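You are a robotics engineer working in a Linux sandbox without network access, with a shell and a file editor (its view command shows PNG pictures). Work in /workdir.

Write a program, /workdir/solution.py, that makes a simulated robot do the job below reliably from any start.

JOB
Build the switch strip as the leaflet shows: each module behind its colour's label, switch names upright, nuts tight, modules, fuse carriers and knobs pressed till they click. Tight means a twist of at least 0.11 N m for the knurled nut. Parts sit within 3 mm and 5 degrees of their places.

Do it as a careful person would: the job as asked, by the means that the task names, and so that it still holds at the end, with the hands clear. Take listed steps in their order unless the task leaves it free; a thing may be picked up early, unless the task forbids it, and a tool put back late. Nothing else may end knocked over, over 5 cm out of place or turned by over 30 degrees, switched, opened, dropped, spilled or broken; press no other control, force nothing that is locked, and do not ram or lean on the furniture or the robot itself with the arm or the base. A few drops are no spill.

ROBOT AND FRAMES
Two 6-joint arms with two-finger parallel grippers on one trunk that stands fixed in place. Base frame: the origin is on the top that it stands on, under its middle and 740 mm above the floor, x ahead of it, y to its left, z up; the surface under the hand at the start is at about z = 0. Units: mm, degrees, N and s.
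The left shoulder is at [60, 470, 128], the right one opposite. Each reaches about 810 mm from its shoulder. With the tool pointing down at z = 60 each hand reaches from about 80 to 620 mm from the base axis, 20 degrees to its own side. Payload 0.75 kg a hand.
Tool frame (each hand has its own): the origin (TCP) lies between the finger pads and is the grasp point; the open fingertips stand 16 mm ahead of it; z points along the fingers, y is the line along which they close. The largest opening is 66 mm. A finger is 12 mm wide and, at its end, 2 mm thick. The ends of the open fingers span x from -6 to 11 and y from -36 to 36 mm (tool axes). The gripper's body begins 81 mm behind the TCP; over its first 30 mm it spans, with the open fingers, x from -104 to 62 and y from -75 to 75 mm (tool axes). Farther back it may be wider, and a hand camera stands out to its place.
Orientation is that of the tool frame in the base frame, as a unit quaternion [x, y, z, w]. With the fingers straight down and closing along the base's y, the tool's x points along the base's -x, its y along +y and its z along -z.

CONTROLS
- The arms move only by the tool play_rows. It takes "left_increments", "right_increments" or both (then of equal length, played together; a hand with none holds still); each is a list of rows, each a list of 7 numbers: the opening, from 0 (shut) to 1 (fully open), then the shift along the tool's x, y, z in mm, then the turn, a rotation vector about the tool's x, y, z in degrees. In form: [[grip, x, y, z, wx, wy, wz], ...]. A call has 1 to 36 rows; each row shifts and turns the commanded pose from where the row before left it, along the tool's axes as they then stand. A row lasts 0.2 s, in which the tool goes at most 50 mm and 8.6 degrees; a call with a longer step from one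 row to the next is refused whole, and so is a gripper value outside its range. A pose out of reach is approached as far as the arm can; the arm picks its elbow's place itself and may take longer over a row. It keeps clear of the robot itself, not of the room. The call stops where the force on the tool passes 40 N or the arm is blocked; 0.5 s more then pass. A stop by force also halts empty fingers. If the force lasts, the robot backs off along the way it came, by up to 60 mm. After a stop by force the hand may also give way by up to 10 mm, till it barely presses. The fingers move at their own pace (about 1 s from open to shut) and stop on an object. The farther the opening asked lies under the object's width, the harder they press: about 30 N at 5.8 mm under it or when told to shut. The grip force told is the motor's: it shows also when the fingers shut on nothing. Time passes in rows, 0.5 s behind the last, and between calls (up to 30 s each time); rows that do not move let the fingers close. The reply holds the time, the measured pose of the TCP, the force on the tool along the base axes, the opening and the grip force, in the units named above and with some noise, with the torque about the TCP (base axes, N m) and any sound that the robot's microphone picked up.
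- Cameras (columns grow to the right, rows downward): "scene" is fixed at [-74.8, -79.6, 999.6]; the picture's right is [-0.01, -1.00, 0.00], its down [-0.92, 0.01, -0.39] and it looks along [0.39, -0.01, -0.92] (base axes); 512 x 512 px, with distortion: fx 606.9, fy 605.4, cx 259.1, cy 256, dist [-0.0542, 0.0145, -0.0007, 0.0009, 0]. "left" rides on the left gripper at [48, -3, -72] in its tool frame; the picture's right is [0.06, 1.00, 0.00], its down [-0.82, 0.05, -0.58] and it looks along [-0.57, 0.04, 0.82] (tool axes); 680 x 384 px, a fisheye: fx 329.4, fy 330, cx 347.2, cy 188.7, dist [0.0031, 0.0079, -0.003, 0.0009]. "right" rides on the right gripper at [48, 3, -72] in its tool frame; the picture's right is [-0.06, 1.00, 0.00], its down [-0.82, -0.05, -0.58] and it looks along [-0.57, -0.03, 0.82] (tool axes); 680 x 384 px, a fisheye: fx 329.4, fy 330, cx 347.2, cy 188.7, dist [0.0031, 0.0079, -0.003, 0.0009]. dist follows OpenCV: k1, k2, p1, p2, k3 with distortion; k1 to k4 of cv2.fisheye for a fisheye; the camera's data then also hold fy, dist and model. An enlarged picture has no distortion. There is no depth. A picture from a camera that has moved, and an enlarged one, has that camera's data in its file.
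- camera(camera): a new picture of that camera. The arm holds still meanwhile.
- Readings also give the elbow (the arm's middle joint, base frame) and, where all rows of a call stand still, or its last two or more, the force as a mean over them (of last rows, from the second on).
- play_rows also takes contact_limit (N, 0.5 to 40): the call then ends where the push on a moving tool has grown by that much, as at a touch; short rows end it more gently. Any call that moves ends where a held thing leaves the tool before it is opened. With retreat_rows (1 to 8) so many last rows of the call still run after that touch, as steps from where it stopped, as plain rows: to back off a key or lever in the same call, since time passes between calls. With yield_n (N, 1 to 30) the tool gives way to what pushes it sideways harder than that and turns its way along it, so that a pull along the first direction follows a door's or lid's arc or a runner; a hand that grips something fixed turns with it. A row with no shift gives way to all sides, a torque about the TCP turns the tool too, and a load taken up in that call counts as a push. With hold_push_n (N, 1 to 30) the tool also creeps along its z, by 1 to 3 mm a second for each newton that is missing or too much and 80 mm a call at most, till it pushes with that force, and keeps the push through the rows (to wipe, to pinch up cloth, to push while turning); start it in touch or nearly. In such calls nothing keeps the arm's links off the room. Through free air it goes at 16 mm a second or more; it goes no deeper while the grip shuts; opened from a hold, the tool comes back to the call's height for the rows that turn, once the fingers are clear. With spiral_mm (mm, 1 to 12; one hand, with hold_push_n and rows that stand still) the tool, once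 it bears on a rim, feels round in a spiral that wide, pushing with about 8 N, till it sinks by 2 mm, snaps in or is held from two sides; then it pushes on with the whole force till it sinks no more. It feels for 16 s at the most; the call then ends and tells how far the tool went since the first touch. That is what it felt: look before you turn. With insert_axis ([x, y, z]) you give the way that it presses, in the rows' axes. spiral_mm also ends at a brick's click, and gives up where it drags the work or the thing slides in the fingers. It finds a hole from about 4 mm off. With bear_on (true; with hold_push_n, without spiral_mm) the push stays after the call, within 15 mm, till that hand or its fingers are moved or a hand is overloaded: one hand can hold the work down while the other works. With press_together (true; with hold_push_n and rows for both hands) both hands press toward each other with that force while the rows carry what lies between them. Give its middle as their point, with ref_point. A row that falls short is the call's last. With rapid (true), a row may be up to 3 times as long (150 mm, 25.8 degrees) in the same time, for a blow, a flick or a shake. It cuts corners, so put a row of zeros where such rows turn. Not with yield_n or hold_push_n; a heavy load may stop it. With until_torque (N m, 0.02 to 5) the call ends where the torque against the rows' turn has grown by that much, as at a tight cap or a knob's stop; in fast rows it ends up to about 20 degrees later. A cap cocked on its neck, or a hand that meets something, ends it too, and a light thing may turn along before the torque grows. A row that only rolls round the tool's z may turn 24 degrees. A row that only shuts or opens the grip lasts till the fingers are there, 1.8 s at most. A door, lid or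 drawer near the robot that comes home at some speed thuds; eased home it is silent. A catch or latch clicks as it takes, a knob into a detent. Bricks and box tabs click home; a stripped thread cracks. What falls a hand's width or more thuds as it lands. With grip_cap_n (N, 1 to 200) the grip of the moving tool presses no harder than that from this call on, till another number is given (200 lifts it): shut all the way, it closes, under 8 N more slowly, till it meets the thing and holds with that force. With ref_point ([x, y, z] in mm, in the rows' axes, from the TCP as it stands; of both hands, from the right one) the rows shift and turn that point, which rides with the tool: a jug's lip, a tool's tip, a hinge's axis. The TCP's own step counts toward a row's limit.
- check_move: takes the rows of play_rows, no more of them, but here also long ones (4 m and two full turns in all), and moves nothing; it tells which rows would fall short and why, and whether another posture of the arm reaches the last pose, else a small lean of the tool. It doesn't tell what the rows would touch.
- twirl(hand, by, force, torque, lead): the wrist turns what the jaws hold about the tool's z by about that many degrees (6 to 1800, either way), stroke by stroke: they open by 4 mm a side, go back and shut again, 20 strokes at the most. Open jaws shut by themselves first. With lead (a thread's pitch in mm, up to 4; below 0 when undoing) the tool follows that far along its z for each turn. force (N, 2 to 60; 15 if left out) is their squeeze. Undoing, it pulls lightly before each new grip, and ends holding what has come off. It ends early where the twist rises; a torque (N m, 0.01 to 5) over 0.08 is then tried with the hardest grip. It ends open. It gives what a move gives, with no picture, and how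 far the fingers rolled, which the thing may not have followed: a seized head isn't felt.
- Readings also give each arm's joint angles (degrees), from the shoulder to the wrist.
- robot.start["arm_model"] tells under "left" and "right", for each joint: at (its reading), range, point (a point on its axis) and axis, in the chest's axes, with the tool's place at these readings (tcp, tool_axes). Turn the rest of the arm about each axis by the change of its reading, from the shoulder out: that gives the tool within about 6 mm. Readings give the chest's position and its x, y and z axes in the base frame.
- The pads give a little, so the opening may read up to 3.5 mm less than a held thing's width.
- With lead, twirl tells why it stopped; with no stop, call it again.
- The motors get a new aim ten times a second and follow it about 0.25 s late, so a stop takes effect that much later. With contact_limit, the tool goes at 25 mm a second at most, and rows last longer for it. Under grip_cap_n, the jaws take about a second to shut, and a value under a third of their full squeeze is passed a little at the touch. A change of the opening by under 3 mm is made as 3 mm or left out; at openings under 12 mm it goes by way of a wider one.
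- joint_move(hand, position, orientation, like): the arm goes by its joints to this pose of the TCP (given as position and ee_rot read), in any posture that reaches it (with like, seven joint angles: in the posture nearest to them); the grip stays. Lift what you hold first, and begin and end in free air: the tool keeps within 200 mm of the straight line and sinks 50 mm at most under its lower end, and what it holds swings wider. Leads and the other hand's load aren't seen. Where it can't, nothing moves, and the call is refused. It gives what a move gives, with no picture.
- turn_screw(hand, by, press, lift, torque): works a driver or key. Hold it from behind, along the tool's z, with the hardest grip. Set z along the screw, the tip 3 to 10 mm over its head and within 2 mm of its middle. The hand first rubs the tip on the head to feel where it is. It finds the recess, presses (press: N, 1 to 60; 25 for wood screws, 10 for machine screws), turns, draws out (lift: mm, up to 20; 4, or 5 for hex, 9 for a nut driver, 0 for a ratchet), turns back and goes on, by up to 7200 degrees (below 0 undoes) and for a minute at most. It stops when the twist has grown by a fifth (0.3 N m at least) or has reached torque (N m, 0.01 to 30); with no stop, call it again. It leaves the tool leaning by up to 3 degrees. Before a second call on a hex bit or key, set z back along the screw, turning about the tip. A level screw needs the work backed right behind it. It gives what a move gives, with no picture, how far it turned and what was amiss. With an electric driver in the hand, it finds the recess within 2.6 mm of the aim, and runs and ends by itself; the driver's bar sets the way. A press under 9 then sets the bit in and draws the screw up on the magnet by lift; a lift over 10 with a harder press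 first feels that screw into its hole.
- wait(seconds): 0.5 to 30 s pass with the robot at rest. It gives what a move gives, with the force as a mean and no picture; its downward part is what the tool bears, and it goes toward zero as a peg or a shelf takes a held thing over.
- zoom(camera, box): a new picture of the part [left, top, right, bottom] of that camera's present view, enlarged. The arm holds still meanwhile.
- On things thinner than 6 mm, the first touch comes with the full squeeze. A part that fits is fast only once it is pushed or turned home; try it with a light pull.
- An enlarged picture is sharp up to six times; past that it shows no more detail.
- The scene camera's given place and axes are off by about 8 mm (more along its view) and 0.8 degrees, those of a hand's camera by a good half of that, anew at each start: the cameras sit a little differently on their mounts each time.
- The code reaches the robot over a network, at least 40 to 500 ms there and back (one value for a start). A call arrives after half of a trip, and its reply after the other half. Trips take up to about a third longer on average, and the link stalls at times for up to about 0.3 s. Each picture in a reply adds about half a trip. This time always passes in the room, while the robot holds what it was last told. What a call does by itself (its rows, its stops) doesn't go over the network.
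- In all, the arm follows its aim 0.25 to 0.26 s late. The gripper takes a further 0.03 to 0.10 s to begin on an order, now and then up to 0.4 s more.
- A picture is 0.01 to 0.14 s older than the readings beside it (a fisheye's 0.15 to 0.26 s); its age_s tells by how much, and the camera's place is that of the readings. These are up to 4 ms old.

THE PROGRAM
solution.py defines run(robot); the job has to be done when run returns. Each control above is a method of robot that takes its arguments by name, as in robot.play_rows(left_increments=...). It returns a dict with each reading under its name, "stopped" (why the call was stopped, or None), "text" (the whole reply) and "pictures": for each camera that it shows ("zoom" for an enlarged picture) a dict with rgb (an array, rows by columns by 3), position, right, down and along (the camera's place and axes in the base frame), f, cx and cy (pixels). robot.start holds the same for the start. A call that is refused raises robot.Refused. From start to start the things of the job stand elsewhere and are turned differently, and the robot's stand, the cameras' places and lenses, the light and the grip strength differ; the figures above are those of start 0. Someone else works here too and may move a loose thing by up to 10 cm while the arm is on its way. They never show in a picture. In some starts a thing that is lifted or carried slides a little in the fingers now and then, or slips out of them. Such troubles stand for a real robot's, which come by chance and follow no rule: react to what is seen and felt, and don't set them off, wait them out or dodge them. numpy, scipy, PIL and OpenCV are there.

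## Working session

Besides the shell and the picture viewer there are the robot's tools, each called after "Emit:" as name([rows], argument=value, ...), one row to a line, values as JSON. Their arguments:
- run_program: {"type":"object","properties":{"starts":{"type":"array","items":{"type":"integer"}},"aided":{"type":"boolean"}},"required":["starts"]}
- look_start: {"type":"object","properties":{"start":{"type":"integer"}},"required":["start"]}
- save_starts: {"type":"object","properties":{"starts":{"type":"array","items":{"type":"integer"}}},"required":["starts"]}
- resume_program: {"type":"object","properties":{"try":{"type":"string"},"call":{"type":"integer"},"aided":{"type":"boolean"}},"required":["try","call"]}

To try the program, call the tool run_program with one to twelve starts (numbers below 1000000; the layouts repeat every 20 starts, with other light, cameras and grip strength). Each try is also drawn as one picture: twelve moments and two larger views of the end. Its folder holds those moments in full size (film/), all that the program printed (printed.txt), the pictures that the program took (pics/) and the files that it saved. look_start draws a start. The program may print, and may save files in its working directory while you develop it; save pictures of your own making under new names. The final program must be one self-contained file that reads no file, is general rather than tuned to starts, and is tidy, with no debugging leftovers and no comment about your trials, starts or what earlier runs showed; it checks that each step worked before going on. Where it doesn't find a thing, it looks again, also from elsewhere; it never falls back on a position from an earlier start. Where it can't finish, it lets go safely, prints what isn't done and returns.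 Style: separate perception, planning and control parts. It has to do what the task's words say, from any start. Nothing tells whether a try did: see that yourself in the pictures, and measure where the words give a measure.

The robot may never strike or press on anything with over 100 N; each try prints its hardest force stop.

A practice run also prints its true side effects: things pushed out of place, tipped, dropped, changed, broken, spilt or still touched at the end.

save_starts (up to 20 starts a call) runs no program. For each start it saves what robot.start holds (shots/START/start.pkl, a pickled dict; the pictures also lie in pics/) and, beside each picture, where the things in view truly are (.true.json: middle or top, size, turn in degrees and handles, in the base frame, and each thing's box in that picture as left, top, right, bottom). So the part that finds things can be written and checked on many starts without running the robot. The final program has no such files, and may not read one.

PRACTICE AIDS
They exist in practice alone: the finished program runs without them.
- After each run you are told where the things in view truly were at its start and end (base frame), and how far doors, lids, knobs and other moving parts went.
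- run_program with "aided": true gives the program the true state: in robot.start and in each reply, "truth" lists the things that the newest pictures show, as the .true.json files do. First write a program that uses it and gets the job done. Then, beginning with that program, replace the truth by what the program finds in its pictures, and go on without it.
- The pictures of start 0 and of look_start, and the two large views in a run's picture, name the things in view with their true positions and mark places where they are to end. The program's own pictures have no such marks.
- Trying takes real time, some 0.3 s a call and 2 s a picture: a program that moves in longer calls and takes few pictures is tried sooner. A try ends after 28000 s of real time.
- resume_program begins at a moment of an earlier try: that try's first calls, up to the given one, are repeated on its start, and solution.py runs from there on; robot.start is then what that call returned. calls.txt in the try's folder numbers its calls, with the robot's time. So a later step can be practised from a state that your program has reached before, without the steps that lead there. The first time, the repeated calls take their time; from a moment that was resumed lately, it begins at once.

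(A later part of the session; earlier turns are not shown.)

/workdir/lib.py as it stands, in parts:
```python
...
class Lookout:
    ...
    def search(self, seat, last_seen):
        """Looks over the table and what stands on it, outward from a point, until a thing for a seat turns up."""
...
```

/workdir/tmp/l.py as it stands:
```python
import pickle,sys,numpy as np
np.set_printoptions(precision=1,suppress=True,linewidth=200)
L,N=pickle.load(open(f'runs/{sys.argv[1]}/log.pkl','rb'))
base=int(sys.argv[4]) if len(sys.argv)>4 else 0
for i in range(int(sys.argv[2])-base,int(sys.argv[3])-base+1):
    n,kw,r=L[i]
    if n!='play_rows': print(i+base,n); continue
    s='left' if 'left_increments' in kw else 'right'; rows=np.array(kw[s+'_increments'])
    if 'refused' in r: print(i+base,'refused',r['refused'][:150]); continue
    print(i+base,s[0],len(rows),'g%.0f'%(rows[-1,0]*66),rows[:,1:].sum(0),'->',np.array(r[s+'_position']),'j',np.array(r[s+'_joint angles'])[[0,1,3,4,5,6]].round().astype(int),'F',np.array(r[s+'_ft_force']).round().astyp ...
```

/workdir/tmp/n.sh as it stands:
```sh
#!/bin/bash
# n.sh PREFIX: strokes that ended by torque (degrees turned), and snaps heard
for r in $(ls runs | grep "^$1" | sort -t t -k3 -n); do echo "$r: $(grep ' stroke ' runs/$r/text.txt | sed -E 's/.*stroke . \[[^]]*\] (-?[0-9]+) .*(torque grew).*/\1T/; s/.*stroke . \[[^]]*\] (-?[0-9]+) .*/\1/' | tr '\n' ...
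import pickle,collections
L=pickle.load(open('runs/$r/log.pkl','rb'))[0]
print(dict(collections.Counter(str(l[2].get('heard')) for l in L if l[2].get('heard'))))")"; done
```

```bash
cd /workdir; ls resume.txt 2>&1 | cut -c1-40; tmp/n.sh 051 | sed -E 's/(28[89]|29[01]) //g'; grep -n -A22 'holder at +28 mm stopped' runs/051_start111/text.txt | sed 's/np.float64//g' | cut -c1-130; echo; grep -A12 '== brown fuse carrier at +28 mm fit' runs/051_start118/text.txt | cut -c1-150
```

```text
ls: cannot access 'resume.txt': No such 
051_start110: 210T 4T 214T 1T  {'snap': 13}
051_start111: 221T 12T 279 4T  {'snap': 13}
051_start113: 222T 19 223T 15T  {'snap': 13}
051_start114: 229T 16T 208T 14T  {'snap': 13}
051_start115: 227T 3T 221T 3T  {'snap': 13}
051_start118: 210T 5T 216T 2T  {'snap': 13}
051_start128: 208T 2T 213T 6T  {'snap': 13}
051_start132: 211T 3T 210T 2T  {'snap': 13}
115: 472 !!!! brown fuse holder at +28 mm stopped in row 24 (right hand): the held thing left the tool; the commanded pose is now 
116- 474 checkpoint
117- 476 seated 0.44 6.6 [ 0.8  0.2 19.4 -0.  -0.7 -0. ]
118- 478 search brown fuse holder at +28 mm
119- 486 perched 0.85 [ 357.  -124.7   39.9] {'orange': (229.09188204034047), 'brown': (236.2214338763755)}
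120- 619 !!!! brown fuse holder at +28 mm it is nowhere to be seen
121- 620 checkpoint
122- 623 seated 0.43 6.8 [ 0.2  0.2 18.8 -0.5 -0.  -0.3]
123- 623 search brown fuse holder at +28 mm
124- 631 perched 0.84 [ 356.3 -124.8   39.2] {'orange': (204.97694937307665), 'brown': (211.75204029813742)}
125- 635 perched 0.85 [ 356.4 -124.7   39.8] {'orange': (226.09903049936497), 'brown': (228.26691353676847)}
126- 637 == brown fuse holder at +28 mm fit 0.0 r [ 356.4 -124.7   39.8] [ 355.9 -125.8    8. ] pitch 5 F [-5.7 -6.3 -1.3] op 65.9
127- 639 relocate 0.92 [0.2 0.5 1.4 0.5 0.6 0. ] {'orange': 267, 'brown': 269}
128- 644 shut r [ 0.3 -0.4 -1.2  0.1 -0.2 -0.3] F [ 6.8  9.6 -0.1] op 39.1  
129- 647 held 0.93 [-1.2 -0.4 -1.6 -0.5  1.9 -0.3]
130- 649 lined r [ 0.3 -0.5 26.3 -0.1 -0.1 -0.1] F [0.2 1.6 3.1] op 39.1  
131- 650 touch r [-0.5  0.6 21.7  0.1  0.1 -0. ] F [-0.7 -0.   6. ] op 39.1  
132- 651 felt r [ 0.2  0.1 14.6  0.   0.1 -0. ] F [1.1 1.8 2.4] op 39.1 stopped in row 2 (right hand): it sank and bears again, or
133- 660 tips r [-2.1  0.8 -8.2  0.2 -0.4 -0.1] F [0.7 1.2 7.4] op 33.2  
134- 661 bear11 r [-1.4  1.1 -5.   0.1 -0.2 -0.2] F [-1.  -0.8 17.7] op 33.2  
135- 662 bear15 r [-1.2  0.8 -0.3  0.  -0.  -0.1] F [ 4.7  6.3 24.4] op 33.2  snap
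136- 664 checkpoint
137- 668 == black dimmer at -130 mm stage 3.7 r [ 289.  -348.    16.6] [180. -45.   0.] pitch 8 F [-3.5 -5.8 -1.6] op 65.9  

 649 == brown fuse carrier at +28 mm fit 0.1 r [ 239.5 -264.4   13.7] [ 352.1 -180.4   27.5] pitch 0 F [ 6.6  3.5 -0.6] op 66.0  
 651 relocate 0.95 [-0.1  0.8 -0.4  0.7  0.2  0. ] {'orange': 29, 'brown': 124}
 655 shut r [-0.3 -1.2  0.   0.1 -0.1  0.8] F [0.9 1.1 4.3] op 21.7  
 658 held 0.84 [-0.2  0.1 -0.3 -0.1  1.2 -0.4]
 660 lined r [-0.4  0.2 19.9 -0.1 -0.1 -0. ] F [1.6 0.3 3.1] op 21.7  
 661 touch r [-0.4  0.1 14.2 -0.1 -0.1 -0. ] F [1.1 0.1 3.1] op 21.7  
 662 felt r [-0.8  0.5  4.4 -0.4 -0.7 -0.2] F [-1.3 -1.5  6.1] op 21.7   the right tool went since the first touch: [0.4, 0.4, -6.4]
 671 tips r [ 0.6  0.3 -5.2 -0.   0.2  0.3] F [-2.5 -4.3  7.4] op 11.8  
 672 bear11 r [ 0.8  0.7 -2.2 -0.3  0.5  0.3] F [ 0.6  0.1 14.8] op 11.8  snap
 674 checkpoint
 674 == steel nut at -130 mm fit 0.2 r [227.7 -97.5   4.9] [353.4 -22.4  44.5] pitch 0 F [-0.6  0.4 -5.3] op 11.8  
 676 relocate 0.74 [-0.4  0.7 -0.5 -0.5 -0.1 -0.7] {'steel': 81}
 681 shut r [-0.4 -0.3 -0.2  0.2  0.1 -0. ] F [0.4 1.3 3.7] op 21.4  
```

```bash
cd /workdir && python3 tmp/l.py 051_start111 483 491 | cut -c1-150; python3 - <<'EOF'
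import glob,re,numpy as np,collections,cv2
H=collections.defaultdict(list); F=[]
for d in glob.glob('runs/04[57]_*/text.txt')+glob.glob('runs/051_*/text.txt'):
    for l in open(d):
        if '==' in l: k=re.search(r'== \w+ (.*) at',l).group(1)
        if 'snap' in l:
            v=np.array(re.search(r'\[([^]]*)\]',l).group(1).split(),float)
            H[k,l.split()[1][:4]].append(-v[2] if 'bear' in l else v[2])
            if 'bear' in l: F.append(float(re.search(r'F \[([^]]*)\]',l).group(1).split()[2]))
for k,v in sorted(H.items()): print(k,len(v),np.percentile(v,(0,25,50,75,90,100)).round(1))
print(np.percentile(F,(0,50,90,100)))
a,b=[cv2.imread('runs/051_start111/'+n) for n in('o0476_seated.jpg','o0486_perched.jpg')]
cv2.imwrite('tmp/a.png',np.hstack([cv2.resize(a,(520,520)),cv2.resize(b[140:540,140:540],(520,520))]))
EOF
```

```text
483 r 5 g66 [-16.3   5.2  55.1   1.5  -0.   -0.6] -> [ 359.1 -172.8  133.4] j [38 14 91 15 76 94] F [-1  1  2] op 65.9  
484 zoom
485 r 9 g66 [ 57.3   8.   -6.4  -2.3 -31.2   2.3] -> [ 338.7 -121.1  139.2] j [ 58  24  75 -15  89 120] F [-4 -9 -2] op 65.9  
486 zoom
487 r 9 g66 [-44.8   3.5  -9.    1.8  30.8 -17.4] -> [ 367.7 -152.   147. ] j [39 20 80 15 85 83] F [10  8  1] op 65.9  
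488 zoom
489 r 8 g66 [ 0.1 26.  31.2 10.8 -4.  30.6] -> [ 380.6 -137.9  118.6] j [ 41  33  64  13  98 114] F [-9 -8 -1] op 65.9  
490 zoom
491 r 8 g66 [118.3 -30.4 -60.1 -23.3  11.8  13.9] -> [344.  -28.1 182.3] j [ 55  26  64   7  79 144] F [ 2  3 -1] op 65.9  
('dimmer', 'bear') 42 [-0.7 -0.1  0.1  0.6  0.9  1.9]
('fuse carrier', 'bear') 42 [-0.4 -0.1  0.2  0.5  0.7  2.2]
('fuse holder', 'bear') 43 [-0.6  0.   0.4  0.6  1.   1.2]
('knob', 'bear') 41 [-0.9 -0.4 -0.2  0.2  0.4  1.3]
('knob', 'felt') 1 [-3. -3. -3. -3. -3. -3.]
('pilot lamp', 'bear') 22 [-0.3  0.1  0.4  0.6  1.   1.1]
('switch', 'bear') 88 [-0.7 -0.   0.2  0.7  1.   1.7]
[ 1.7 19.8 24.2 34.1]
```

View /workdir/tmp/a.png

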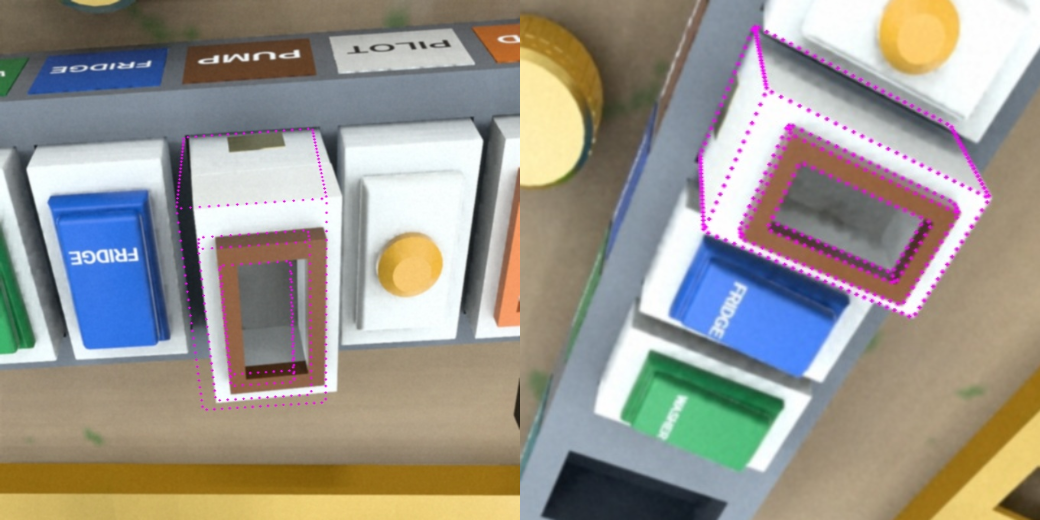

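```bash
cd /workdir && ls && wc -l src/* && cat resume.txt 2>/dev/null
```

```text
__pycache__
base.py
build.sh
dims.py
e0.py
e1.py
e2.py
e3.py
e4.py
e5.py
e6.py
e7.py
e8.py
e9.py
e_common.py
final.py
lib.py
mont.py
pics
runs
shots
solution.py
src
start0
tmp
vis.py
   200 src/a_geometry.py
   165 src/b_kit.py
   643 src/c_perception.py
   151 src/d_arm.py
    67 src/dev.py
   415 src/e_plan.py
   654 src/f_control.py
   158 src/g_job.py
  2453 total
```

```bash
cd /workdir && cat src/g_job.py
```

```text
# ======================================================================================================
# The job
# ======================================================================================================

class Job:
    """Fills the seats in the leaflet's order. One that keeps giving trouble waits for the rest of its step."""

    TRIES, ROUNDS = 3, 3

    def __init__(self, robot):
        self.world = World()
        self.traffic = Traffic(robot, self.world)
        self.lookout = Lookout(self.world, self.traffic)
        self.fitter = Fitter(self.world, self.traffic)
        self.steps = []
        self.last_seen = {}     # for each seat: where its part was last known to be
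        self.fitting = {}       # for each seat: the move by which its part was brought to it
        self.shunned = []       # moves that have just failed

    def find(self, seat):
        """The thing for a seat, as a close look shows it."""
        world = self.world
        while (thing := world.thing_for(seat)) and not thing.checked:
            self.last_seen[seat] = thing.middle
            self.lookout.inspect(thing)
        if thing is None:
            log('search', seat)
            self.lookout.search(seat, self.last_seen.get(seat, world.strip[:3, 3]))
            thing = world.thing_for(seat)
        if thing is None:
            raise Interrupted("it is nowhere to be seen")
        reading = thing.read_as(seat)
        thing.readings.sort(key=lambda one: one is not reading)
        return thing

    def plan(self, seat, thing):
        """The next move with a thing, or None. Neighbours that seem to be in its way get a close look first."""
        world = self.world
        while thing in world.things:
            scene = self.traffic.arms, Terrain(world, thing), seat.kind, thing.readings[0].pose
            move = plan_move(*scene, world.strip @ seat.place, self.shunned)
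            if move is None and len(self.shunned) <= self.TRIES:
                move = plan_rescue(*scene, self.shunned)
            doubtful = [other for other in world.things
                        if not other.checked and norm(other.middle - thing.middle) < (70 if move else 150)]
            if not doubtful:
                return move
            self.lookout.inspect(doubtful[0])
        raise Interrupted("it is no longer where it was")

    def fill(self, seat):
        """Brings a part into its seat, by way of the table if it has to be stood up, turned or passed on."""
        for _ in range(7):
            thing = self.find(seat)
            move = self.plan(seat, thing)
            thing.checked = False
            self.last_seen[seat] = thing.middle
            if move is None:
                self.shunned.clear()
                self.fitter.shove(thing)
                continue
            say(f'== {seat} {"fit" if move.is_final else "stage"} {move.cost:.1f}', move.arm, thing.middle, move.target[:3, 3], 'pitch %.0f' % (np.arccos(np.clip(-(move.source @ move.grasp.tool)[2, 2], -1, 1)) / DEG))
            self.shunned.append(move)
            self.fitter.take(move, thing, seat.colour)
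            if move.is_final:
                self.fitting[seat] = move
                self.fitter.fit(move, seat)
            else:
                self.fitter.put_down(move.arm, move.target)
            self.shunned.clear()
            if seat.filled:
                return
        raise Interrupted("it does not come to stand as it should")

    def take_stock(self, seat):
        """Sees whether a seat's part is in it, and takes out one that sits too high."""
        move, place = self.fitting[seat], self.lookout.look_into(seat)
        seat.height = None if place is None else max(offset(move.target, place)[2], 0)
        if seat.filled and seat.height > seat.lodged + 1.5:
            self.fitter.take_out(move, seat)

    def fasten(self, seat):
        """Presses a part till it clicks, tightens a nut, or sees that the fascia lies flat."""
        if seat.kind is FASCIA:
            self.take_stock(seat)
            if not seat.filled:
                raise Interrupted("it does not lie flat")
        elif seat.kind is NUT:
            if not self.fitter.tighten(seat):
                raise Interrupted("it does not come tight")
        elif not self.fitter.press_home(self.fitting[seat], seat):
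            # Only the right part, the right way up, clicks: this one needs another look.
            self.fitter.take_out(self.fitting[seat], seat)
            raise Interrupted("it does not click")
        seat.fast, seat.height = True, 0.0

    def complete(self, seat):
        if seat in self.fitting:
            self.take_stock(seat)
        if not seat.filled:
            self.fill(seat)
        self.fasten(seat)

    def recover(self):
        for arm in list(self.traffic.out):
            for _ in range(4):
                with contextlib.suppress(Interrupted):
                    self.fitter.recover(arm)
                    break

    def attempt(self, seat):
        for arm in self.traffic.arms:
            arm.sounds = ""
        try:
            self.complete(seat)
        except Interrupted as reason:
            print(f"{seat}: {reason}")
            log('!!!!', seat, reason)
            self.recover()

    def survey(self):
        for _ in range(3):
            try:
                return self.lookout.open_up()
            except Interrupted as reason:
                print(f"survey: {reason}")
                self.recover()
        return []

    def build(self):
        self.steps = self.survey()
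        for step in self.steps[:LAST_STEP]:
            for seat in step * self.ROUNDS:
                for _ in range(self.TRIES):
                    if not seat.fast:
                        checkpoint(self)
                        self.attempt(seat)
            if not all(seat.fast for seat in step):
                break
        checkpoint(self)

    def finish(self):
        """Puts down what is still held, parks both arms with open hands and tells what is left to do."""
        self.recover()
        for arm in self.traffic.arms:
            with contextlib.suppress(Interrupted):
                self.traffic.park(arm)
        left = [str(seat) for step in self.steps for seat in step if not seat.fast] if self.steps else ["everything"]
        print("Not done: " + ", ".join(left) if left else "The switch strip is built.")


def run(robot):
    job = Job(robot)
    restore(job)
    try:
        job.build()
    finally:
        job.finish()
```

```bash
cd /workdir && sed -n 1,340p src/f_control.py
```

```text
# ======================================================================================================
# Control
# ======================================================================================================

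class Arm:
    """One arm with its gripper and camera.

    A joint only moves once its command leads it by the width of its friction, so the arm keeps track of
    that lead and reverses it ahead of each change of direction.
    """

    STIFFNESS = np.array([1600, 2300, 2300]) / DEG     # of waist, shoulder and elbow, in N mm a radian

    def __init__(self, robot, side):
        self.robot, self.side, self.sign = robot, side, 1 if side == "left" else -1
        start = robot.start
        self.kinematics = Kinematics(start["arm_model"][side], start["chest position"])
        self.lead = np.zeros(6)
        self.grip = FULL_OPENING
        self.white = np.ones(3)
        self.sounds = ""
        self.load = None
        self._read(start)
        self.lens = start["pictures"][side]
        self.model = ArmModel(self.kinematics, inverse(self.kinematics.forward(self.motors)) @ camera_pose(self.lens))

    @property
    def tool(self):
        return self.model.tool(self.motors)

    @property
    def camera(self):
        return self.tool @ self.model.mount

    @property
    def heard_click(self):
        """Whether something has snapped home, and not popped out again since."""
        return self.sounds.rfind("snap") > self.sounds.rfind("pop")

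    def _read(self, reply):
        side = self.side
        self.reply = reply
        self.opening = reply[f"{side}_opening"]
        self.force = np.array(not reply.get("stopped") and reply.get(f"{side}_mean force") or reply[f"{side}_ft_force"])
        self.twist = reply[f"{side}_ft_torque"][2]
        self.sounds += str(reply.get("heard") or "")
        coarse = self.kinematics.angles(reply[f"{side}_joint angles"])
        tool, points, axes = self.kinematics.chain(coarse)
        # Joint angles come rounded to a millimetre's worth; the position's reading is ten times finer.
        slopes = np.cross(axes, tool[:3, 3] - points).T
        miss = np.array(reply[f"{side}_position"]) - tool[:3, 3]
        self.motors = coarse + slopes.T @ np.linalg.solve(slopes @ slopes.T + 1e4 * np.eye(3), miss)
        # The force is reckoned from the motors' torque, so it tells how far each command leads its joint.
        torques = np.cross(axes[:3], points[4] - points[:3]) @ self.force
        self.felt_lead = -(torques - (0, norm(points[4, :2] - points[1, :2]), 120)) / self.STIFFNESS

    def friction(self, posture):
        """Half the width of each joint's dead band; the shoulder's grows with its load."""
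        points = self.kinematics.chain(posture)[1]
        reach = norm(points[4, :2] - points[1, :2])
        return np.array([0.27, 0.00145 * reach, np.interp(reach, (450, 560), (0.42, 0.25)), 0.1, 0.08, 0.25]) * DEG

    def _call(self, control, **arguments):
        try:
            self._read(getattr(self.robot, control)(**arguments))
        except self.robot.Refused as refusal:
            raise Interrupted(f"refused: {refusal}") from refusal

    def rows(self, steps, **options):
        """Plays steps (mm and degrees along and about the tool's axes) as they are."""
        rows = [[self.grip / FULL_OPENING, *map(float, step)] for step in steps]
        self._call("play_rows", **{f"{self.side}_increments": rows}, **options)

    def _play(self, commands, **options):
        """Sends commanded postures as rows, the first one counted from the command that stands."""
        while len(commands):
            standing = self.motors + self.lead
            gap = offset(*self.kinematics.forward([standing, commands[0]]))
            count = int(max(norm(gap[:3]) / 45, norm(gap[3:]) / (8 * DEG))) + 1
            batch, commands = np.split(np.vstack([np.linspace(standing, commands[0], count + 1), commands[1:]]), [37])
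            poses = self.kinematics.forward(batch)
            self.rows([offset(a, b) / MM_AND_DEG for a, b in zip(poses, poses[1:])], **options)
            self.lead = batch[-1] - self.motors
            if self.reply["stopped"]:
                self._feel_lead()
                raise Interrupted(self.reply["stopped"])

    def follow(self, postures, rest=2, **options):
        """Moves through postures, one to a row, and rests for some rows at the last."""
        before = anchor = self.motors
        commands, lead, sense = [], self.lead, np.zeros(6)
        for posture in postures:
            friction = self.friction(posture)
            moving = np.abs(posture - anchor) > 0.02 * DEG
            sense = np.where(moving, np.sign(posture - anchor), sense)
            lead = np.where(moving, sense * friction, lead)
            anchor = np.where(moving, posture, anchor)
            commands.append(posture + lead)
        self._play(np.array(commands + commands[-1:] * rest), **options)
        followed = sense * (self.motors - before) > 0.1 * DEG
        reckoned = np.where(followed, sense * friction, np.clip(self.lead, -friction, friction))
        trust = 1.0 if np.abs(self.motors - before).max() > 10 * DEG else np.array([0.2, 0.7, 0.7])
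        self.lead = np.r_[trust * self.felt_lead + (1 - trust) * np.r_[reckoned[0], self.lead[1:3]], reckoned[3:]]

    def posture(self, tool):
        motors = self.model.motors(tool)
        if np.isnan(motors).any():
            raise Interrupted("out of reach")
        return motors

    def swing(self, stops, pace=30.0):
        """Moves all joints evenly from one posture to the next."""
        postures = [self.motors]
        for stop in stops:
            probe = self.kinematics.forward(np.linspace(postures[-1], stop, 13))
            steps = np.array([offset(a, b) for a, b in zip(probe, probe[1:])])
            count = 12 * max(norm(steps[:, :3]).max() / pace, norm(steps[:, 3:]).max() / (6.5 * DEG))
            if count > 0.01:
                postures += [*np.linspace(postures[-1], stop, int(count) + 2)[1:], stop]
        self.follow(postures, rest=1)

    def line(self, *tools, pace=12.0, **options):
        """Moves the tool straight from pose to pose, by at most pace mm a row."""
        path = [self.tool]
        for tool in tools:
            step = offset(path[-1], tool)
            path += [*between(path[-1], tool, int(max(norm(step[:3]) / pace, norm(step[3:]) / (6 * DEG))) + 1)]
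        postures = self.model.motors(np.array(path))[1:-1]
        self.follow([*postures[~np.isnan(postures).any(1)], self.posture(path[-1])], **options)

    def settle(self, tool, point, within, level, angle, tries=10):
        """Corrects by the readings until a point that rides with the tool is where a pose close by puts it."""
        owed = np.zeros(3)
        for attempt in range(tries):
            miss = offset(self.tool @ shift(*point), tool @ shift(*point)) / (1 + attempt / tries)
            way = tool[:3, :3] @ miss[:3]
            if norm(miss[3:]) > angle * DEG:
                self.line(tool)
            elif norm(way[:2]) > within or abs(way[2]) > level:
                before = self.motors
                frame, points, axes = self.kinematics.chain(before + self.model.errors[:6])
                slopes = np.cross(axes[:3], apply(frame, point) - points[:3])
                step = np.linalg.solve(slopes.T, way)
                step = np.where(np.abs(step) * norm(slopes) > 0.3, step, 0)
                # A joint that a load kept from stirring at the last try is asked for that much more.
                step += np.where(owed * step > 0, owed, 0)
                self.follow([before + np.r_[step, 0, 0, 0]])
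                stuck = (np.abs(self.motors - before)[:3] < 0.2 * np.abs(step)) & (abs(way[2]) > level)
                owed = np.where(stuck, np.clip(step, -0.4 * DEG, 0.4 * DEG), 0)
            else:
                return
        if norm(way[:2]) > 3 or abs(way[2]) > level + 2:
            raise Interrupted("the hand does not come to its place")

        self.grip = float(np.clip(opening, 0, FULL_OPENING))
        self.rows(np.zeros((1, 6)))

    def _feel_lead(self):
        self.lead = np.r_[self.felt_lead, 0, 0, 0]

    def bear_down(self, force):
        """Loads shoulder and elbow so that the fingers press straight down on what they touch."""
        tool, points, axes = self.kinematics.chain(self.motors)
        torques = np.cross(axes[:3], tool[:3, 3] - points[:3]) @ -Z * force
        lead = np.r_[torques / self.STIFFNESS, 0, 0, 0] + self.friction(self.motors) * (0, 1, 1, 0, 0, 0) * (force > 0)
        count = int(np.abs(lead - self.lead).max() / (0.6 * DEG)) + 1
        self._play(self.motors + np.vstack([np.linspace(self.lead, lead, count + 1)[1:], lead, lead]))

    def feel_in(self, width):
        """Bears lightly along the fingers and feels round in a spiral until what they hold sinks into its hole."""
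        self.rows(np.zeros((2, 6)), hold_push_n=3, spiral_mm=width)
        self._feel_lead()

    def roll(self, angle, pace, **options):
        """Turns the last joint to an angle, by at most pace degrees a row. Tells why it stopped short, if it did."""
        way = (angle - self.motors[5]) / DEG
        count = min(int(abs(way) / pace) + 1, 36)
        self.rows(np.tile((0, 0, 0, 0, 0, np.clip(way / count, -pace, pace)), (count, 1)), **options)
        self._feel_lead()
        return self.reply["stopped"] or ""

    def view(self, box, blockers=()):
        """An enlarged picture of a part of the camera's field."""
        picture = self.robot.zoom(camera=self.side, box=[int(round(edge)) for edge in box])["pictures"]["zoom"]
        fingers = [piece.placed(self.tool) for side in (-1, 1) for piece in finger(side, self.opening, 1.0)]
        return View(picture, self.camera, fingers + list(blockers), self.white)

    def view_of(self, point, half_width, blockers=()):
        """An enlarged picture of what lies within half_width of a point."""
        lens, seen = self.lens, apply(inverse(self.camera), point)
        corners = (seen[:2] + half_width * np.array([[-1, -1], [1, -1], [-1, 1], [1, 1]])) / seen[2]
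        radius = norm(corners)
        angle = np.arctan(radius)
        bent = angle * (1 + sum(k * angle ** (2 * n + 2) for n, k in enumerate(lens["dist"])))
        pixels = corners * (bent / radius)[:, None] * (lens["f"], lens["fy"]) + (lens["cx"], lens["cy"])
        size = np.array(lens["rgb"].shape[1::-1])
        return self.view(np.r_[np.clip(pixels.min(0), 0, size - 60), np.clip(pixels.max(0), 60, size)], blockers)


class Traffic:
    """Moves one arm at a time through free air, with the other one parked at its side."""

    def __init__(self, robot, world):
        self.world = world
        self.arms = [Arm(robot, side) for side in ("right", "left")]
        self.out = set(self.arms)

    def _go(self, arm, posture):
        route = plan_route(arm, Terrain(self.world), posture)
        if route is None:
            raise Interrupted("no free way")
        arm.swing(route, 22 if arm.load else 30)

    def park(self, arm):
        if arm in self.out:
            arm.grip = FULL_OPENING
            self._go(arm, np.array([arm.sign * 3, -22, 108, 0, 94, 0]) * DEG)
            self.out.discard(arm)

    def travel(self, arm, posture):
        for other in self.out - {arm}:
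            self.park(other)
        self.out.add(arm)
        self._go(arm, posture)

    def look(self, aim, distance, arms=None, **wish):
        """Brings the camera that does it best over a point, and gives its arm."""
        terrain, options = Terrain(self.world), []
        for arm in arms or self.arms:
            cost, posture = plan_look(arm, terrain, aim, distance, **wish)
            options.append((cost + 0.5 * (arm not in self.out), arm, posture))
        cost, arm, posture = min(options, key=lambda option: option[0])
        if not np.isfinite(cost):
            raise Interrupted("no place to look from")
        arm.grip = FULL_OPENING
        self.travel(arm, posture)
        return arm


class Lookout:
    """Takes the pictures from which the arms are calibrated and the world is known."""

    WIDE = (110, 0, 580, 300)

    def __init__(self, world, traffic):
        self.world, self.traffic = world, traffic
        self.calibration = Calibration([arm.model for arm in traffic.arms])
        self.label_views = []
        self.slants = itertools.cycle([(-12, 0), (10, 28), (10, -28)])

    def _sight_frame(self, arm, reach):
        """Adds a sighting of the frame, if it is found within reach (None: anywhere) of where it should be."""
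        view = arm.view(self.WIDE)
        if reach is None:
            ranges = np.arange(200, 470, 4), np.arange(-320, 220, 4), np.arange(-108, -71, 3)
        else:
            frame, steps = self.calibration.frame, np.arange(-reach, reach + 1, 4)
            ranges = frame[0, 3] + steps, frame[1, 3] + steps, heading(frame) + np.arange(-6, 7, 3)
        match = find_long_part([view], FRAME, *ranges, (20, 20, 20, 5, 5, 5), 12 if reach != 20 else 5)[1]
        if match.support < 0.72 or match.count < 100:
            return False
        self.calibration.add_frame(arm.model, arm.motors, match)
        self.world.strip = self.calibration.frame
        arm.white = white_of(view, view.camera @ match.seen)
        return True

    def calibrate(self, arm):
        """Looks at the frame from all sides, which tells the errors of the arm's joints and camera."""
        for x, y in ((290, -80), (290, 40), (330, -200), (230, -80)):
            if self.world.strip is None:
                self.traffic.travel(arm, arm.posture(pose(DOWN, (x, y, 270))))
                self._sight_frame(arm, None)
        if self.world.strip is None:
            raise Interrupted("the strip's frame is not in sight")
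        side, count = arm.sign, 0
        for yaw, lean, along, distance in ((-45, (0, 0), 60, 250), (0, (0, 0), 70, 200), (-90, (0, 0), 60, 190),
                                           (-170, (10, 20), 80, 220), (70, (0, 0), 110, 190), (-60, (-25, 0), 60, 220),
                                           (-120, (0, 0), 90, 230), (30, (10, -15), 70, 230), (-20, (15, 10), 30, 240)):
            if count < 6:
                with contextlib.suppress(Interrupted):
                    self.traffic.look(apply(self.world.strip, (-side * along, 0, FRAME_TOP)), distance, [arm],
                                      yaw=side * yaw, lean=(lean[0], side * lean[1]))
                    count += self._sight_frame(arm, 20 if count else 48)
        if count < 4:
            raise Interrupted(f"the {arm.side} arm cannot be calibrated")
        self.traffic.look(apply(self.world.strip, (-side * 70, -28, 20)), 220, [arm], yaw=0, lean=(-25, 0))
        self.label_views.append(arm.view(self.WIDE))

    def survey(self, arm):
        """Pictures of the arm's half of the table."""
        views = []
        for x in (428, 308, 188, 68):
            self.traffic.travel(arm, arm.posture(pose(DOWN, (x, 160 if arm.sign > 0 else -310, 260))))
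            views.append(arm.view(self.WIDE))
        return views

    def open_up(self):
        """Calibrates the arms, reads the labels and finds the things on the table. Gives the leaflet's steps."""
        world, views = self.world, []
        for arm in self.traffic.arms:
            self.calibrate(arm)
            views.append(self.survey(arm))
        steps = leaflet_steps(read_labels(self.label_views, world.strip))
        world.seats = [seat for step in steps for seat in step]
        far, views = [view for side in views for view in side[:2]], [view for side in views for view in side]
        for view in views:
            view.block(world.blockers())
        view, match = find_long_part(far, LEAFLET, np.arange(420, 640, 4), np.arange(-400, 200, 6),
                                     np.arange(-114, -65, 2), (20, 20, 0.5, 2, 0.2, 5))
        note('leaflet', match.support, match.count)
        if match.support < 0.5:
            raise Interrupted("the leaflet is not in sight")
        place = view.camera @ match.seen
        world.leaflet = pose(about(Z, heading(place)), place[:3, 3] * (1, 1, 0))
        self._find_fascia(far, np.arange(330, 540, 4), np.arange(-450, 250, 4), np.arange(-114, -65, 3))
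        for view in views:
            view.block(world.blockers())
            world.absorb(find_things(view))
        return steps

    def _find_fascia(self, views, xs, ys, headings):
        view, match = find_long_part(views, FASCIA.shape, xs, ys, headings, (20, 20, 0.5, 0.2, 0.2, 5))
        note('fascia', match.support, match.count)
        if match.support < 0.65 or match.count < 120:
            return None
        thing = Thing([Reading(FASCIA, view.camera @ match.seen, match.support, {"brass": match.merit})])
        self.world.things.append(thing)
        return thing

    def _fascia_near(self, place, reach):
        arm = self.traffic.look(place[:3, 3], 300, yaw=heading(place) + 90)
        steps = np.arange(-reach, reach + 1, 4)
        return self._find_fascia([arm.view(self.WIDE, self.world.blockers(fascia=False))], place[0, 3] + steps,
                                 place[1, 3] + steps, heading(place) + np.arange(-30, 31, 3))

    def _perched_near(self, kind, colour, spot, reach):
        """Looks from two sides for a part that has fallen onto or against something."""
        arm = self.traffic.look(spot, 190)
        views = [arm.view_of(spot, 75)]
```

```bash
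cd /workdir && sed -n 340,660p src/f_control.py
```

```text
        views = [arm.view_of(spot, 75)]
        self.traffic.look(spot, 190, [arm], yaw=heading(arm.tool @ HALF_TURN), lean=next(self.slants))
        views.append(arm.view_of(spot, 75))
        for reading in find_perched(views, kind, colour, Terrain(self.world).perches(kind, spot, reach)):
            trace('perched', views[1], kind, reading.pose, f'{reading.support:.2f}', reading.middle, reading.scores)
            if not self.world.accounts_for(reading.middle):
                self.world.things.append(Thing([reading]))
                return self.world.things[-1]
        return None

    def inspect(self, thing):
        """Looks closely at a thing. It is forgotten if it is not there."""
        world, reading = self.world, thing.readings[0]
        if reading.kind is FASCIA:
            try:
                found = self._fascia_near(reading.pose, 120)
            finally:
                world.things.remove(thing)
        elif reading.perched:
            world.things.remove(thing)
            found = self._perched_near(reading.kind, max(reading.scores, key=reading.scores.get), thing.middle, 25)
        else:
            wish = {}
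            if reading.kind is CARRIER and abs(reading.pose[2, 2]) < 0.5:
                # Only its rating tells the top of a lying carrier from the bottom: look at one end.
                axis = np.arctan2(reading.pose[1, 2], reading.pose[0, 2]) / DEG
                wish = dict(yaw=(axis + 90) % 180 - 90, lean=(-15, 0), yaw_scale=20)
            arm = self.traffic.look(thing.middle, 175, **wish)
            view = arm.view_of(thing.middle, 72, world.blockers())
            world.review(view, thing)
            note('inspect', arm.side, view.camera, arm.tool, arm.white, thing.middle, [[(r.kind.name, r.pose, r.support, r.scores) for r in t.readings] for t in world.things if norm(t.middle - thing.middle) < 22])
            found = world.near(thing.middle)
        if found:
            found.checked = True

    def look_into(self, seat):
        """The pose of the part that is in a seat, or None."""
        place = self.world.strip @ seat.place
        top = apply(place, Z * seat.kind.size[2])
        if seat.kind is FASCIA:
            return find_seated(self.traffic.look(top, 260, yaw=0).view(self.WIDE), seat, place)
        return find_seated(self.traffic.look(top, 160, yaw=0, lean=(-10, 0)).view_of(top, 45), seat, place)

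    def _hiding_places(self, last_seen):
        """Points on the strip, the fascia and the loose things round about, where a part may have come to lie."""
        readings = [thing.readings[0] for thing in self.world.things]
        long_parts = [self.world.strip] + [reading.pose for reading in readings if reading.kind is FASCIA]
        points = [apply(place, (x, 0, 30)) for place in long_parts for x in (-135, -45, 45, 135)]
        for point in [last_seen] + [reading.middle for reading in readings]:
            if norm(points - point).min() > 45:
                points.append(point)
        return [point for point in points if norm(point - last_seen) < 220]

    def search(self, seat, last_seen):
        """Looks over the table and what stands on it, outward from a point, until a thing for a seat turns up."""
        table = np.array([last_seen, *itertools.product(range(70, 520, 140), range(-560, 460, 140), (0,))])
        spots = [(spot, False) for spot in table]
        if seat.kind is not FASCIA:
            spots += [(spot, True) for spot in self._hiding_places(last_seen)]
        for spot, raised in sorted(spots, key=lambda one: norm(one[0] - last_seen) + 70 * one[1]):
            with contextlib.suppress(Interrupted):
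                if seat.kind is FASCIA:
                    self._fascia_near(pose(self.world.strip[:3, :3], spot), 120)
                elif raised:
                    self._perched_near(seat.kind, seat.colour, spot, 55)
                else:
                    arm = self.traffic.look(spot, 270)
                    self.world.review(arm.view_of(spot, 135, self.world.blockers()))
                while (thing := self.world.thing_for(seat)) and not thing.checked:
                    self.inspect(thing)
                if thing:
                    return


class Fitter:
    """Takes parts, puts them down and fits them to the strip."""

    AHEAD = (130, 0, 560, 330)

    def __init__(self, world, traffic):
        self.world, self.traffic = world, traffic

    def rise(self, arm, room=18):
        terrain = Terrain(self.world)
        high = plan_rise(arm, terrain, arm.tool, room)
        aside = plan_sidestep(arm, terrain, high)
        arm.line(*([high] if np.allclose(high, aside) else [high, aside]), rest=1)

    def hover(self, arm, tool):
        self.traffic.travel(arm, arm.posture(plan_rise(arm, Terrain(self.world), tool)))

    @staticmethod
    def descend(arm, tool, point, within, level, angle):
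        """Comes straight down to a pose, slowly at the end, and brings a point on the tool into place."""
        height = arm.tool[2, 3] - tool[2, 3]
        if height > 12:
            arm.line(shift(z=height - 5) @ tool, shift(z=6) @ tool, pace=6)
            if arm.tool[2, 3] > tool[2, 3] + 14:
                raise Interrupted("something is in the way")
        arm.line(tool, pace=2)
        arm.settle(tool, point, within, level, angle)

    def _view_of(self, arm, kind, place, half_width, blockers=()):
        if kind is FASCIA:
            return arm.view(self.AHEAD, blockers)
        return arm.view_of(kind.middle(place), half_width, blockers)

    def grasp_at(self, arm, grasp, place):
        """Comes down on a part from above and shuts the fingers on it."""
        arm.set_grip(grasp.width + PLAY)
        self.descend(arm, place @ grasp.tool, PINCH[:3, 3], 1.2, 1.3, 1.3)
        arm.set_grip(0)
        say('shut', arm, offset(place @ grasp.tool, arm.tool) / U)
        if not grasp.holds(arm.opening):
            self.let_go(arm, max(grasp.width, arm.opening))
            raise Interrupted("the fingers did not close on it")

    def take(self, move, thing, colour):
        """Finds a thing once more from just above it, grips it and lifts it."""
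        arm, grasp, kind = move.arm, move.grasp, thing.readings[0].kind
        arm.grip = FULL_OPENING
        self.hover(arm, move.source @ grasp.tool)
        view = self._view_of(arm, kind, move.source, 48, self.world.screens(arm.camera[:3, 3], thing))
        reading = relocate(view, kind, move.source)
        drift = offset(move.source, reading.pose)
        trace('relocate', view, kind, reading.pose, f'{reading.support:.2f}', drift / U, {c: round(v) for c, v in reading.scores.items()})
        if reading.support < 0.5 or reading.scores[colour] < reading.score - 20:
            raise Interrupted("it is no longer where it was")
        if norm(drift[:3]) > 2.5 and np.isinf(hold_costs(arm, Terrain(self.world, thing), [grasp], reading.pose[None])):
            raise Interrupted("it has moved")
        self.grasp_at(arm, grasp, reading.pose)
        self.world.things.remove(thing)
        arm.load = Load(kind, grasp, inverse(grasp.tool), reading)
        self.rise(arm)

    def check_hold(self, arm):
        """Sees how a part sits in the fingers; it may have slid."""
        load = arm.load
        view = self._view_of(arm, load.kind, arm.tool @ load.held, 42)
        match = find_held(view, load.kind, arm.tool, load.held)
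        trace('held', view, load.kind, view.camera @ match.seen, f'{match.support:.2f}', offset(inverse(load.grasp.tool), arm.model.mount @ match.seen) / U)
        if match.support < 0.3 or not load.grasp.holds(arm.opening):
            raise Interrupted("it does not sit in the fingers as it should")
        load.held = arm.model.mount @ match.seen
        if load.kind is SWITCH and load.grasp.fits and name_side(view, match.seen) < -1:
            raise Interrupted("its name is the other way round")

    @staticmethod
    def let_go(arm, width):
        arm.set_grip(width + PLAY)
        arm.load = None

    def release(self, arm):
        """Lets go of a part and rises. The fingers then close a little, to feel whether it has come along."""
        load = arm.load
        self.let_go(arm, load.grasp.width)
        self.rise(arm)
        arm.set_grip(load.grasp.width - 6.5)
        if load.grasp.holds(arm.opening):
            arm.load = load
            arm.set_grip(0)
            raise Interrupted("it clings to a finger")

    def put_down(self, arm, place, check=True):
        load = arm.load
        self.hover(arm, place @ inverse(load.held))
        if check:
            self.check_hold(arm)
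        tool = place @ inverse(load.held)
        try:
            self.descend(arm, shift(z=3) @ tool, load.held[:3, 3], 2.5, 2.5, 1.5)
            for _ in range(4):
                if arm.tool[2, 3] > tool[2, 3] + 0.8:
                    arm.line(shift(z=-1) @ tool, pace=2)
        except Interrupted:
            # A part that has slid in the fingers meets the table early.
            if check or arm.tool[2, 3] > tool[2, 3] + 20:
                raise
        say('down', arm, offset(place, arm.tool @ load.held) / U)
        self.world.expect(load.reading, place)
        self.release(arm)

    def shove(self, thing):
        """Pushes a thing that the fingers cannot get round into the open."""
        reading = thing.readings[0]
        push = plan_shove(self.traffic.arms, Terrain(self.world, thing), reading)
        if push is None:
            raise Interrupted("there is no way to take it")
        arm, start, end = push
        arm.grip = SHOVE_OPENING
        self.hover(arm, start)
        self.descend(arm, start, PINCH[:3, 3], 1.2, 1.3, 1.5)
        self.world.things.remove(thing)
        self.world.expect(reading, reading.kind.fallen(end @ inverse(start) @ reading.pose))
        arm.line(end, pace=3, contact_limit=22)
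        say('shoved', arm, offset(end, arm.tool) / U, start[:3, 3], end[:3, 3])
        arm.line(between(end, start, 6)[0], pace=3)
        self.rise(arm)

    @staticmethod
    def _height(arm, goal):
        """How far the part in a hand is above its goal."""
        return offset(goal, arm.tool @ arm.load.held)[2]

    def enter(self, arm, seat, goal):
        """Lines a part up over its seat and feels it in."""
        for attempt in range(4):
            self.check_hold(arm)
            tool, foot = goal @ inverse(arm.load.held), arm.load.held[:3, 3]
            self.descend(arm, shift(z=seat.clear + 4) @ tool, foot, 0.7, 2.5, 0.7)
            say('lined', arm, offset(goal, arm.tool @ arm.load.held) / U)
            arm.line(shift(z=seat.entry - 3) @ tool, pace=2)
            say('touch', arm, offset(goal, arm.tool @ arm.load.held) / U)
            heights = [self._height(arm, goal)]
            while heights[-1] > seat.lodged and (len(heights) < 3 or heights[-1] < heights[-2] - 0.7):
                arm.feel_in(4 + attempt)
                say('felt', arm, offset(goal, arm.tool @ arm.load.held) / U)
                heights.append(self._height(arm, goal))
            if not arm.load.grasp.holds(arm.opening):
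                raise Interrupted("it has slipped")
            if heights[-1] <= seat.lodged:
                return
            self.rise(arm)
        raise Interrupted("it does not go in")

    def fit(self, move, seat):
        """Puts the part in a hand into its seat and lets go."""
        arm = move.arm
        self.hover(arm, move.target @ inverse(arm.load.held))
        arm.sounds = ""
        self.enter(arm, seat, move.target)
        arm.line(arm.tool, rest=1)
        seat.height = self._height(arm, move.target)
        self.release(arm)

    def take_out(self, move, seat):
        """Grips a part that sits badly in its seat and puts it back on the table."""
        arm, grasp, place = move.arm, move.grasp, move.target @ shift(z=max(seat.height, 0))
        self.hover(arm, place @ grasp.tool)
        self.grasp_at(arm, grasp, place)
        arm.load = Load(seat.kind, grasp, inverse(grasp.tool), Reading(seat.kind, place, scores={seat.colour: 0}))
        seat.height = None
        self.recover(arm)

    def press_home(self, move, seat):
        """Presses on a part with the fingertips, harder each time. Tells whether it has clicked."""
        arm, kind = move.arm, seat.kind
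        touch = shift(z=kind.size[2] - kind.collar) @ move.target @ move.grasp.tool
        self.hover(arm, shift(z=seat.height) @ touch)
        arm.set_grip(kind.fingertips)
        for limit in (31, 34, 37):
            if arm.heard_click or seat.height < -4:
                break
            self.descend(arm, shift(z=seat.height + 6) @ touch, PINCH[:3, 3], 1.0, 3.0, 1.5)
            with contextlib.suppress(Interrupted):
                arm.line(shift(z=min(seat.height, 5) - 2) @ touch, pace=2)
                say('tips', arm, offset(touch, arm.tool) / U)
                force = 11
                while not arm.heard_click and max(force, arm.force[2]) < limit and seat.height > -4:
                    arm.bear_down(force)
                    say(f'bear{force:.0f}', arm, offset(touch, arm.tool) / U)
                    seat.height = arm.tool[2, 3] - touch[2, 3]
                    force += np.clip((limit + 3 - arm.force[2]) / 2.5, 1, 4)
            arm.bear_down(0)
        self.rise(arm)
        return arm.heard_click

    def tighten(self, seat):
        """Runs a nut down its thread, stroke by stroke, until it resists. Tells whether it withstands a further try."""
        arm, tool, end = plan_strokes(self.traffic.arms, Terrain(self.world), self.world.strip @ seat.place)
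        start, trying, idle_twists = arm.posture(tool)[5], False, [0.15]
        self.hover(arm, shift(z=20) @ tool)
        seat.height = min(seat.height, THREAD_LENGTH)
        for _ in range(16):
            # A nut spins best near the wrist's axis, but takes a twist best at the middle of the fingertips.
            hold = shift(z=seat.height + 1.5) @ tool @ shift(x=-2.8 if trying else -0.9)
            arm.set_grip(NUT.size[0] + PLAY)
            self.descend(arm, hold, Z * PINCH[2, 3], 0.8, 1.3, 1.5)
            arm.set_grip(0)
            say('grip', arm, offset(tool, arm.tool) / U, arm.reply[arm.side + '_ft_torque'])
            if arm.opening < NUT.size[0] - 4:
                raise Interrupted("the fingers did not close on the nut")
            stop = arm.roll(start + 20 * DEG if trying else end, 2.5 if trying else 8.5, until_torque=NUT_TWIST)
            say('stroke', arm, offset(tool, arm.tool)[:3], round((arm.motors[5] - start) / DEG), arm.reply[arm.side + '_ft_torque'], [(t['centre'][2], t['yaw']) for t in arm.reply.get('truth', []) if 'nut' in t['name'] and norm(np.array(t['centre']) - arm.tool[:3, 3]) < 40])
            seat.height = max(seat.height - (arm.motors[5] - start) / (360 * DEG) * THREAD_PITCH, 0)
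            resisted = "torque" in stop or arm.twist > np.median(idle_twists) + NUT_TWIST
            if not (stop or resisted):
                idle_twists.append(arm.twist)
            if arm.opening < NUT.size[0] - 4:
                self.rise(arm)
            self.let_go(arm, NUT.size[0])
            if trying and resisted:
                break
            trying = bool(stop) or resisted
            arm.roll(start, 20)
        else:
            resisted = False
        self.rise(arm)
        return resisted

    def recover(self, arm):
        """Brings a hand back to free air, and to the table whatever it still holds."""
        if arm.grip == 0:
            arm.set_grip(0)
            if arm.load is None:
                self.let_go(arm, arm.opening)
            elif arm.opening < 4:
                load, arm.load = arm.load, None
                self.world.expect(load.reading, load.kind.fallen(arm.tool @ load.held))
        # A part that has slid in the fingers may hang lower than it did.
        self.rise(arm, 55 if arm.load else 18)
        if arm.load:
            self.put_down(arm, plan_put_back(arm, Terrain(self.world)), check=False)
```

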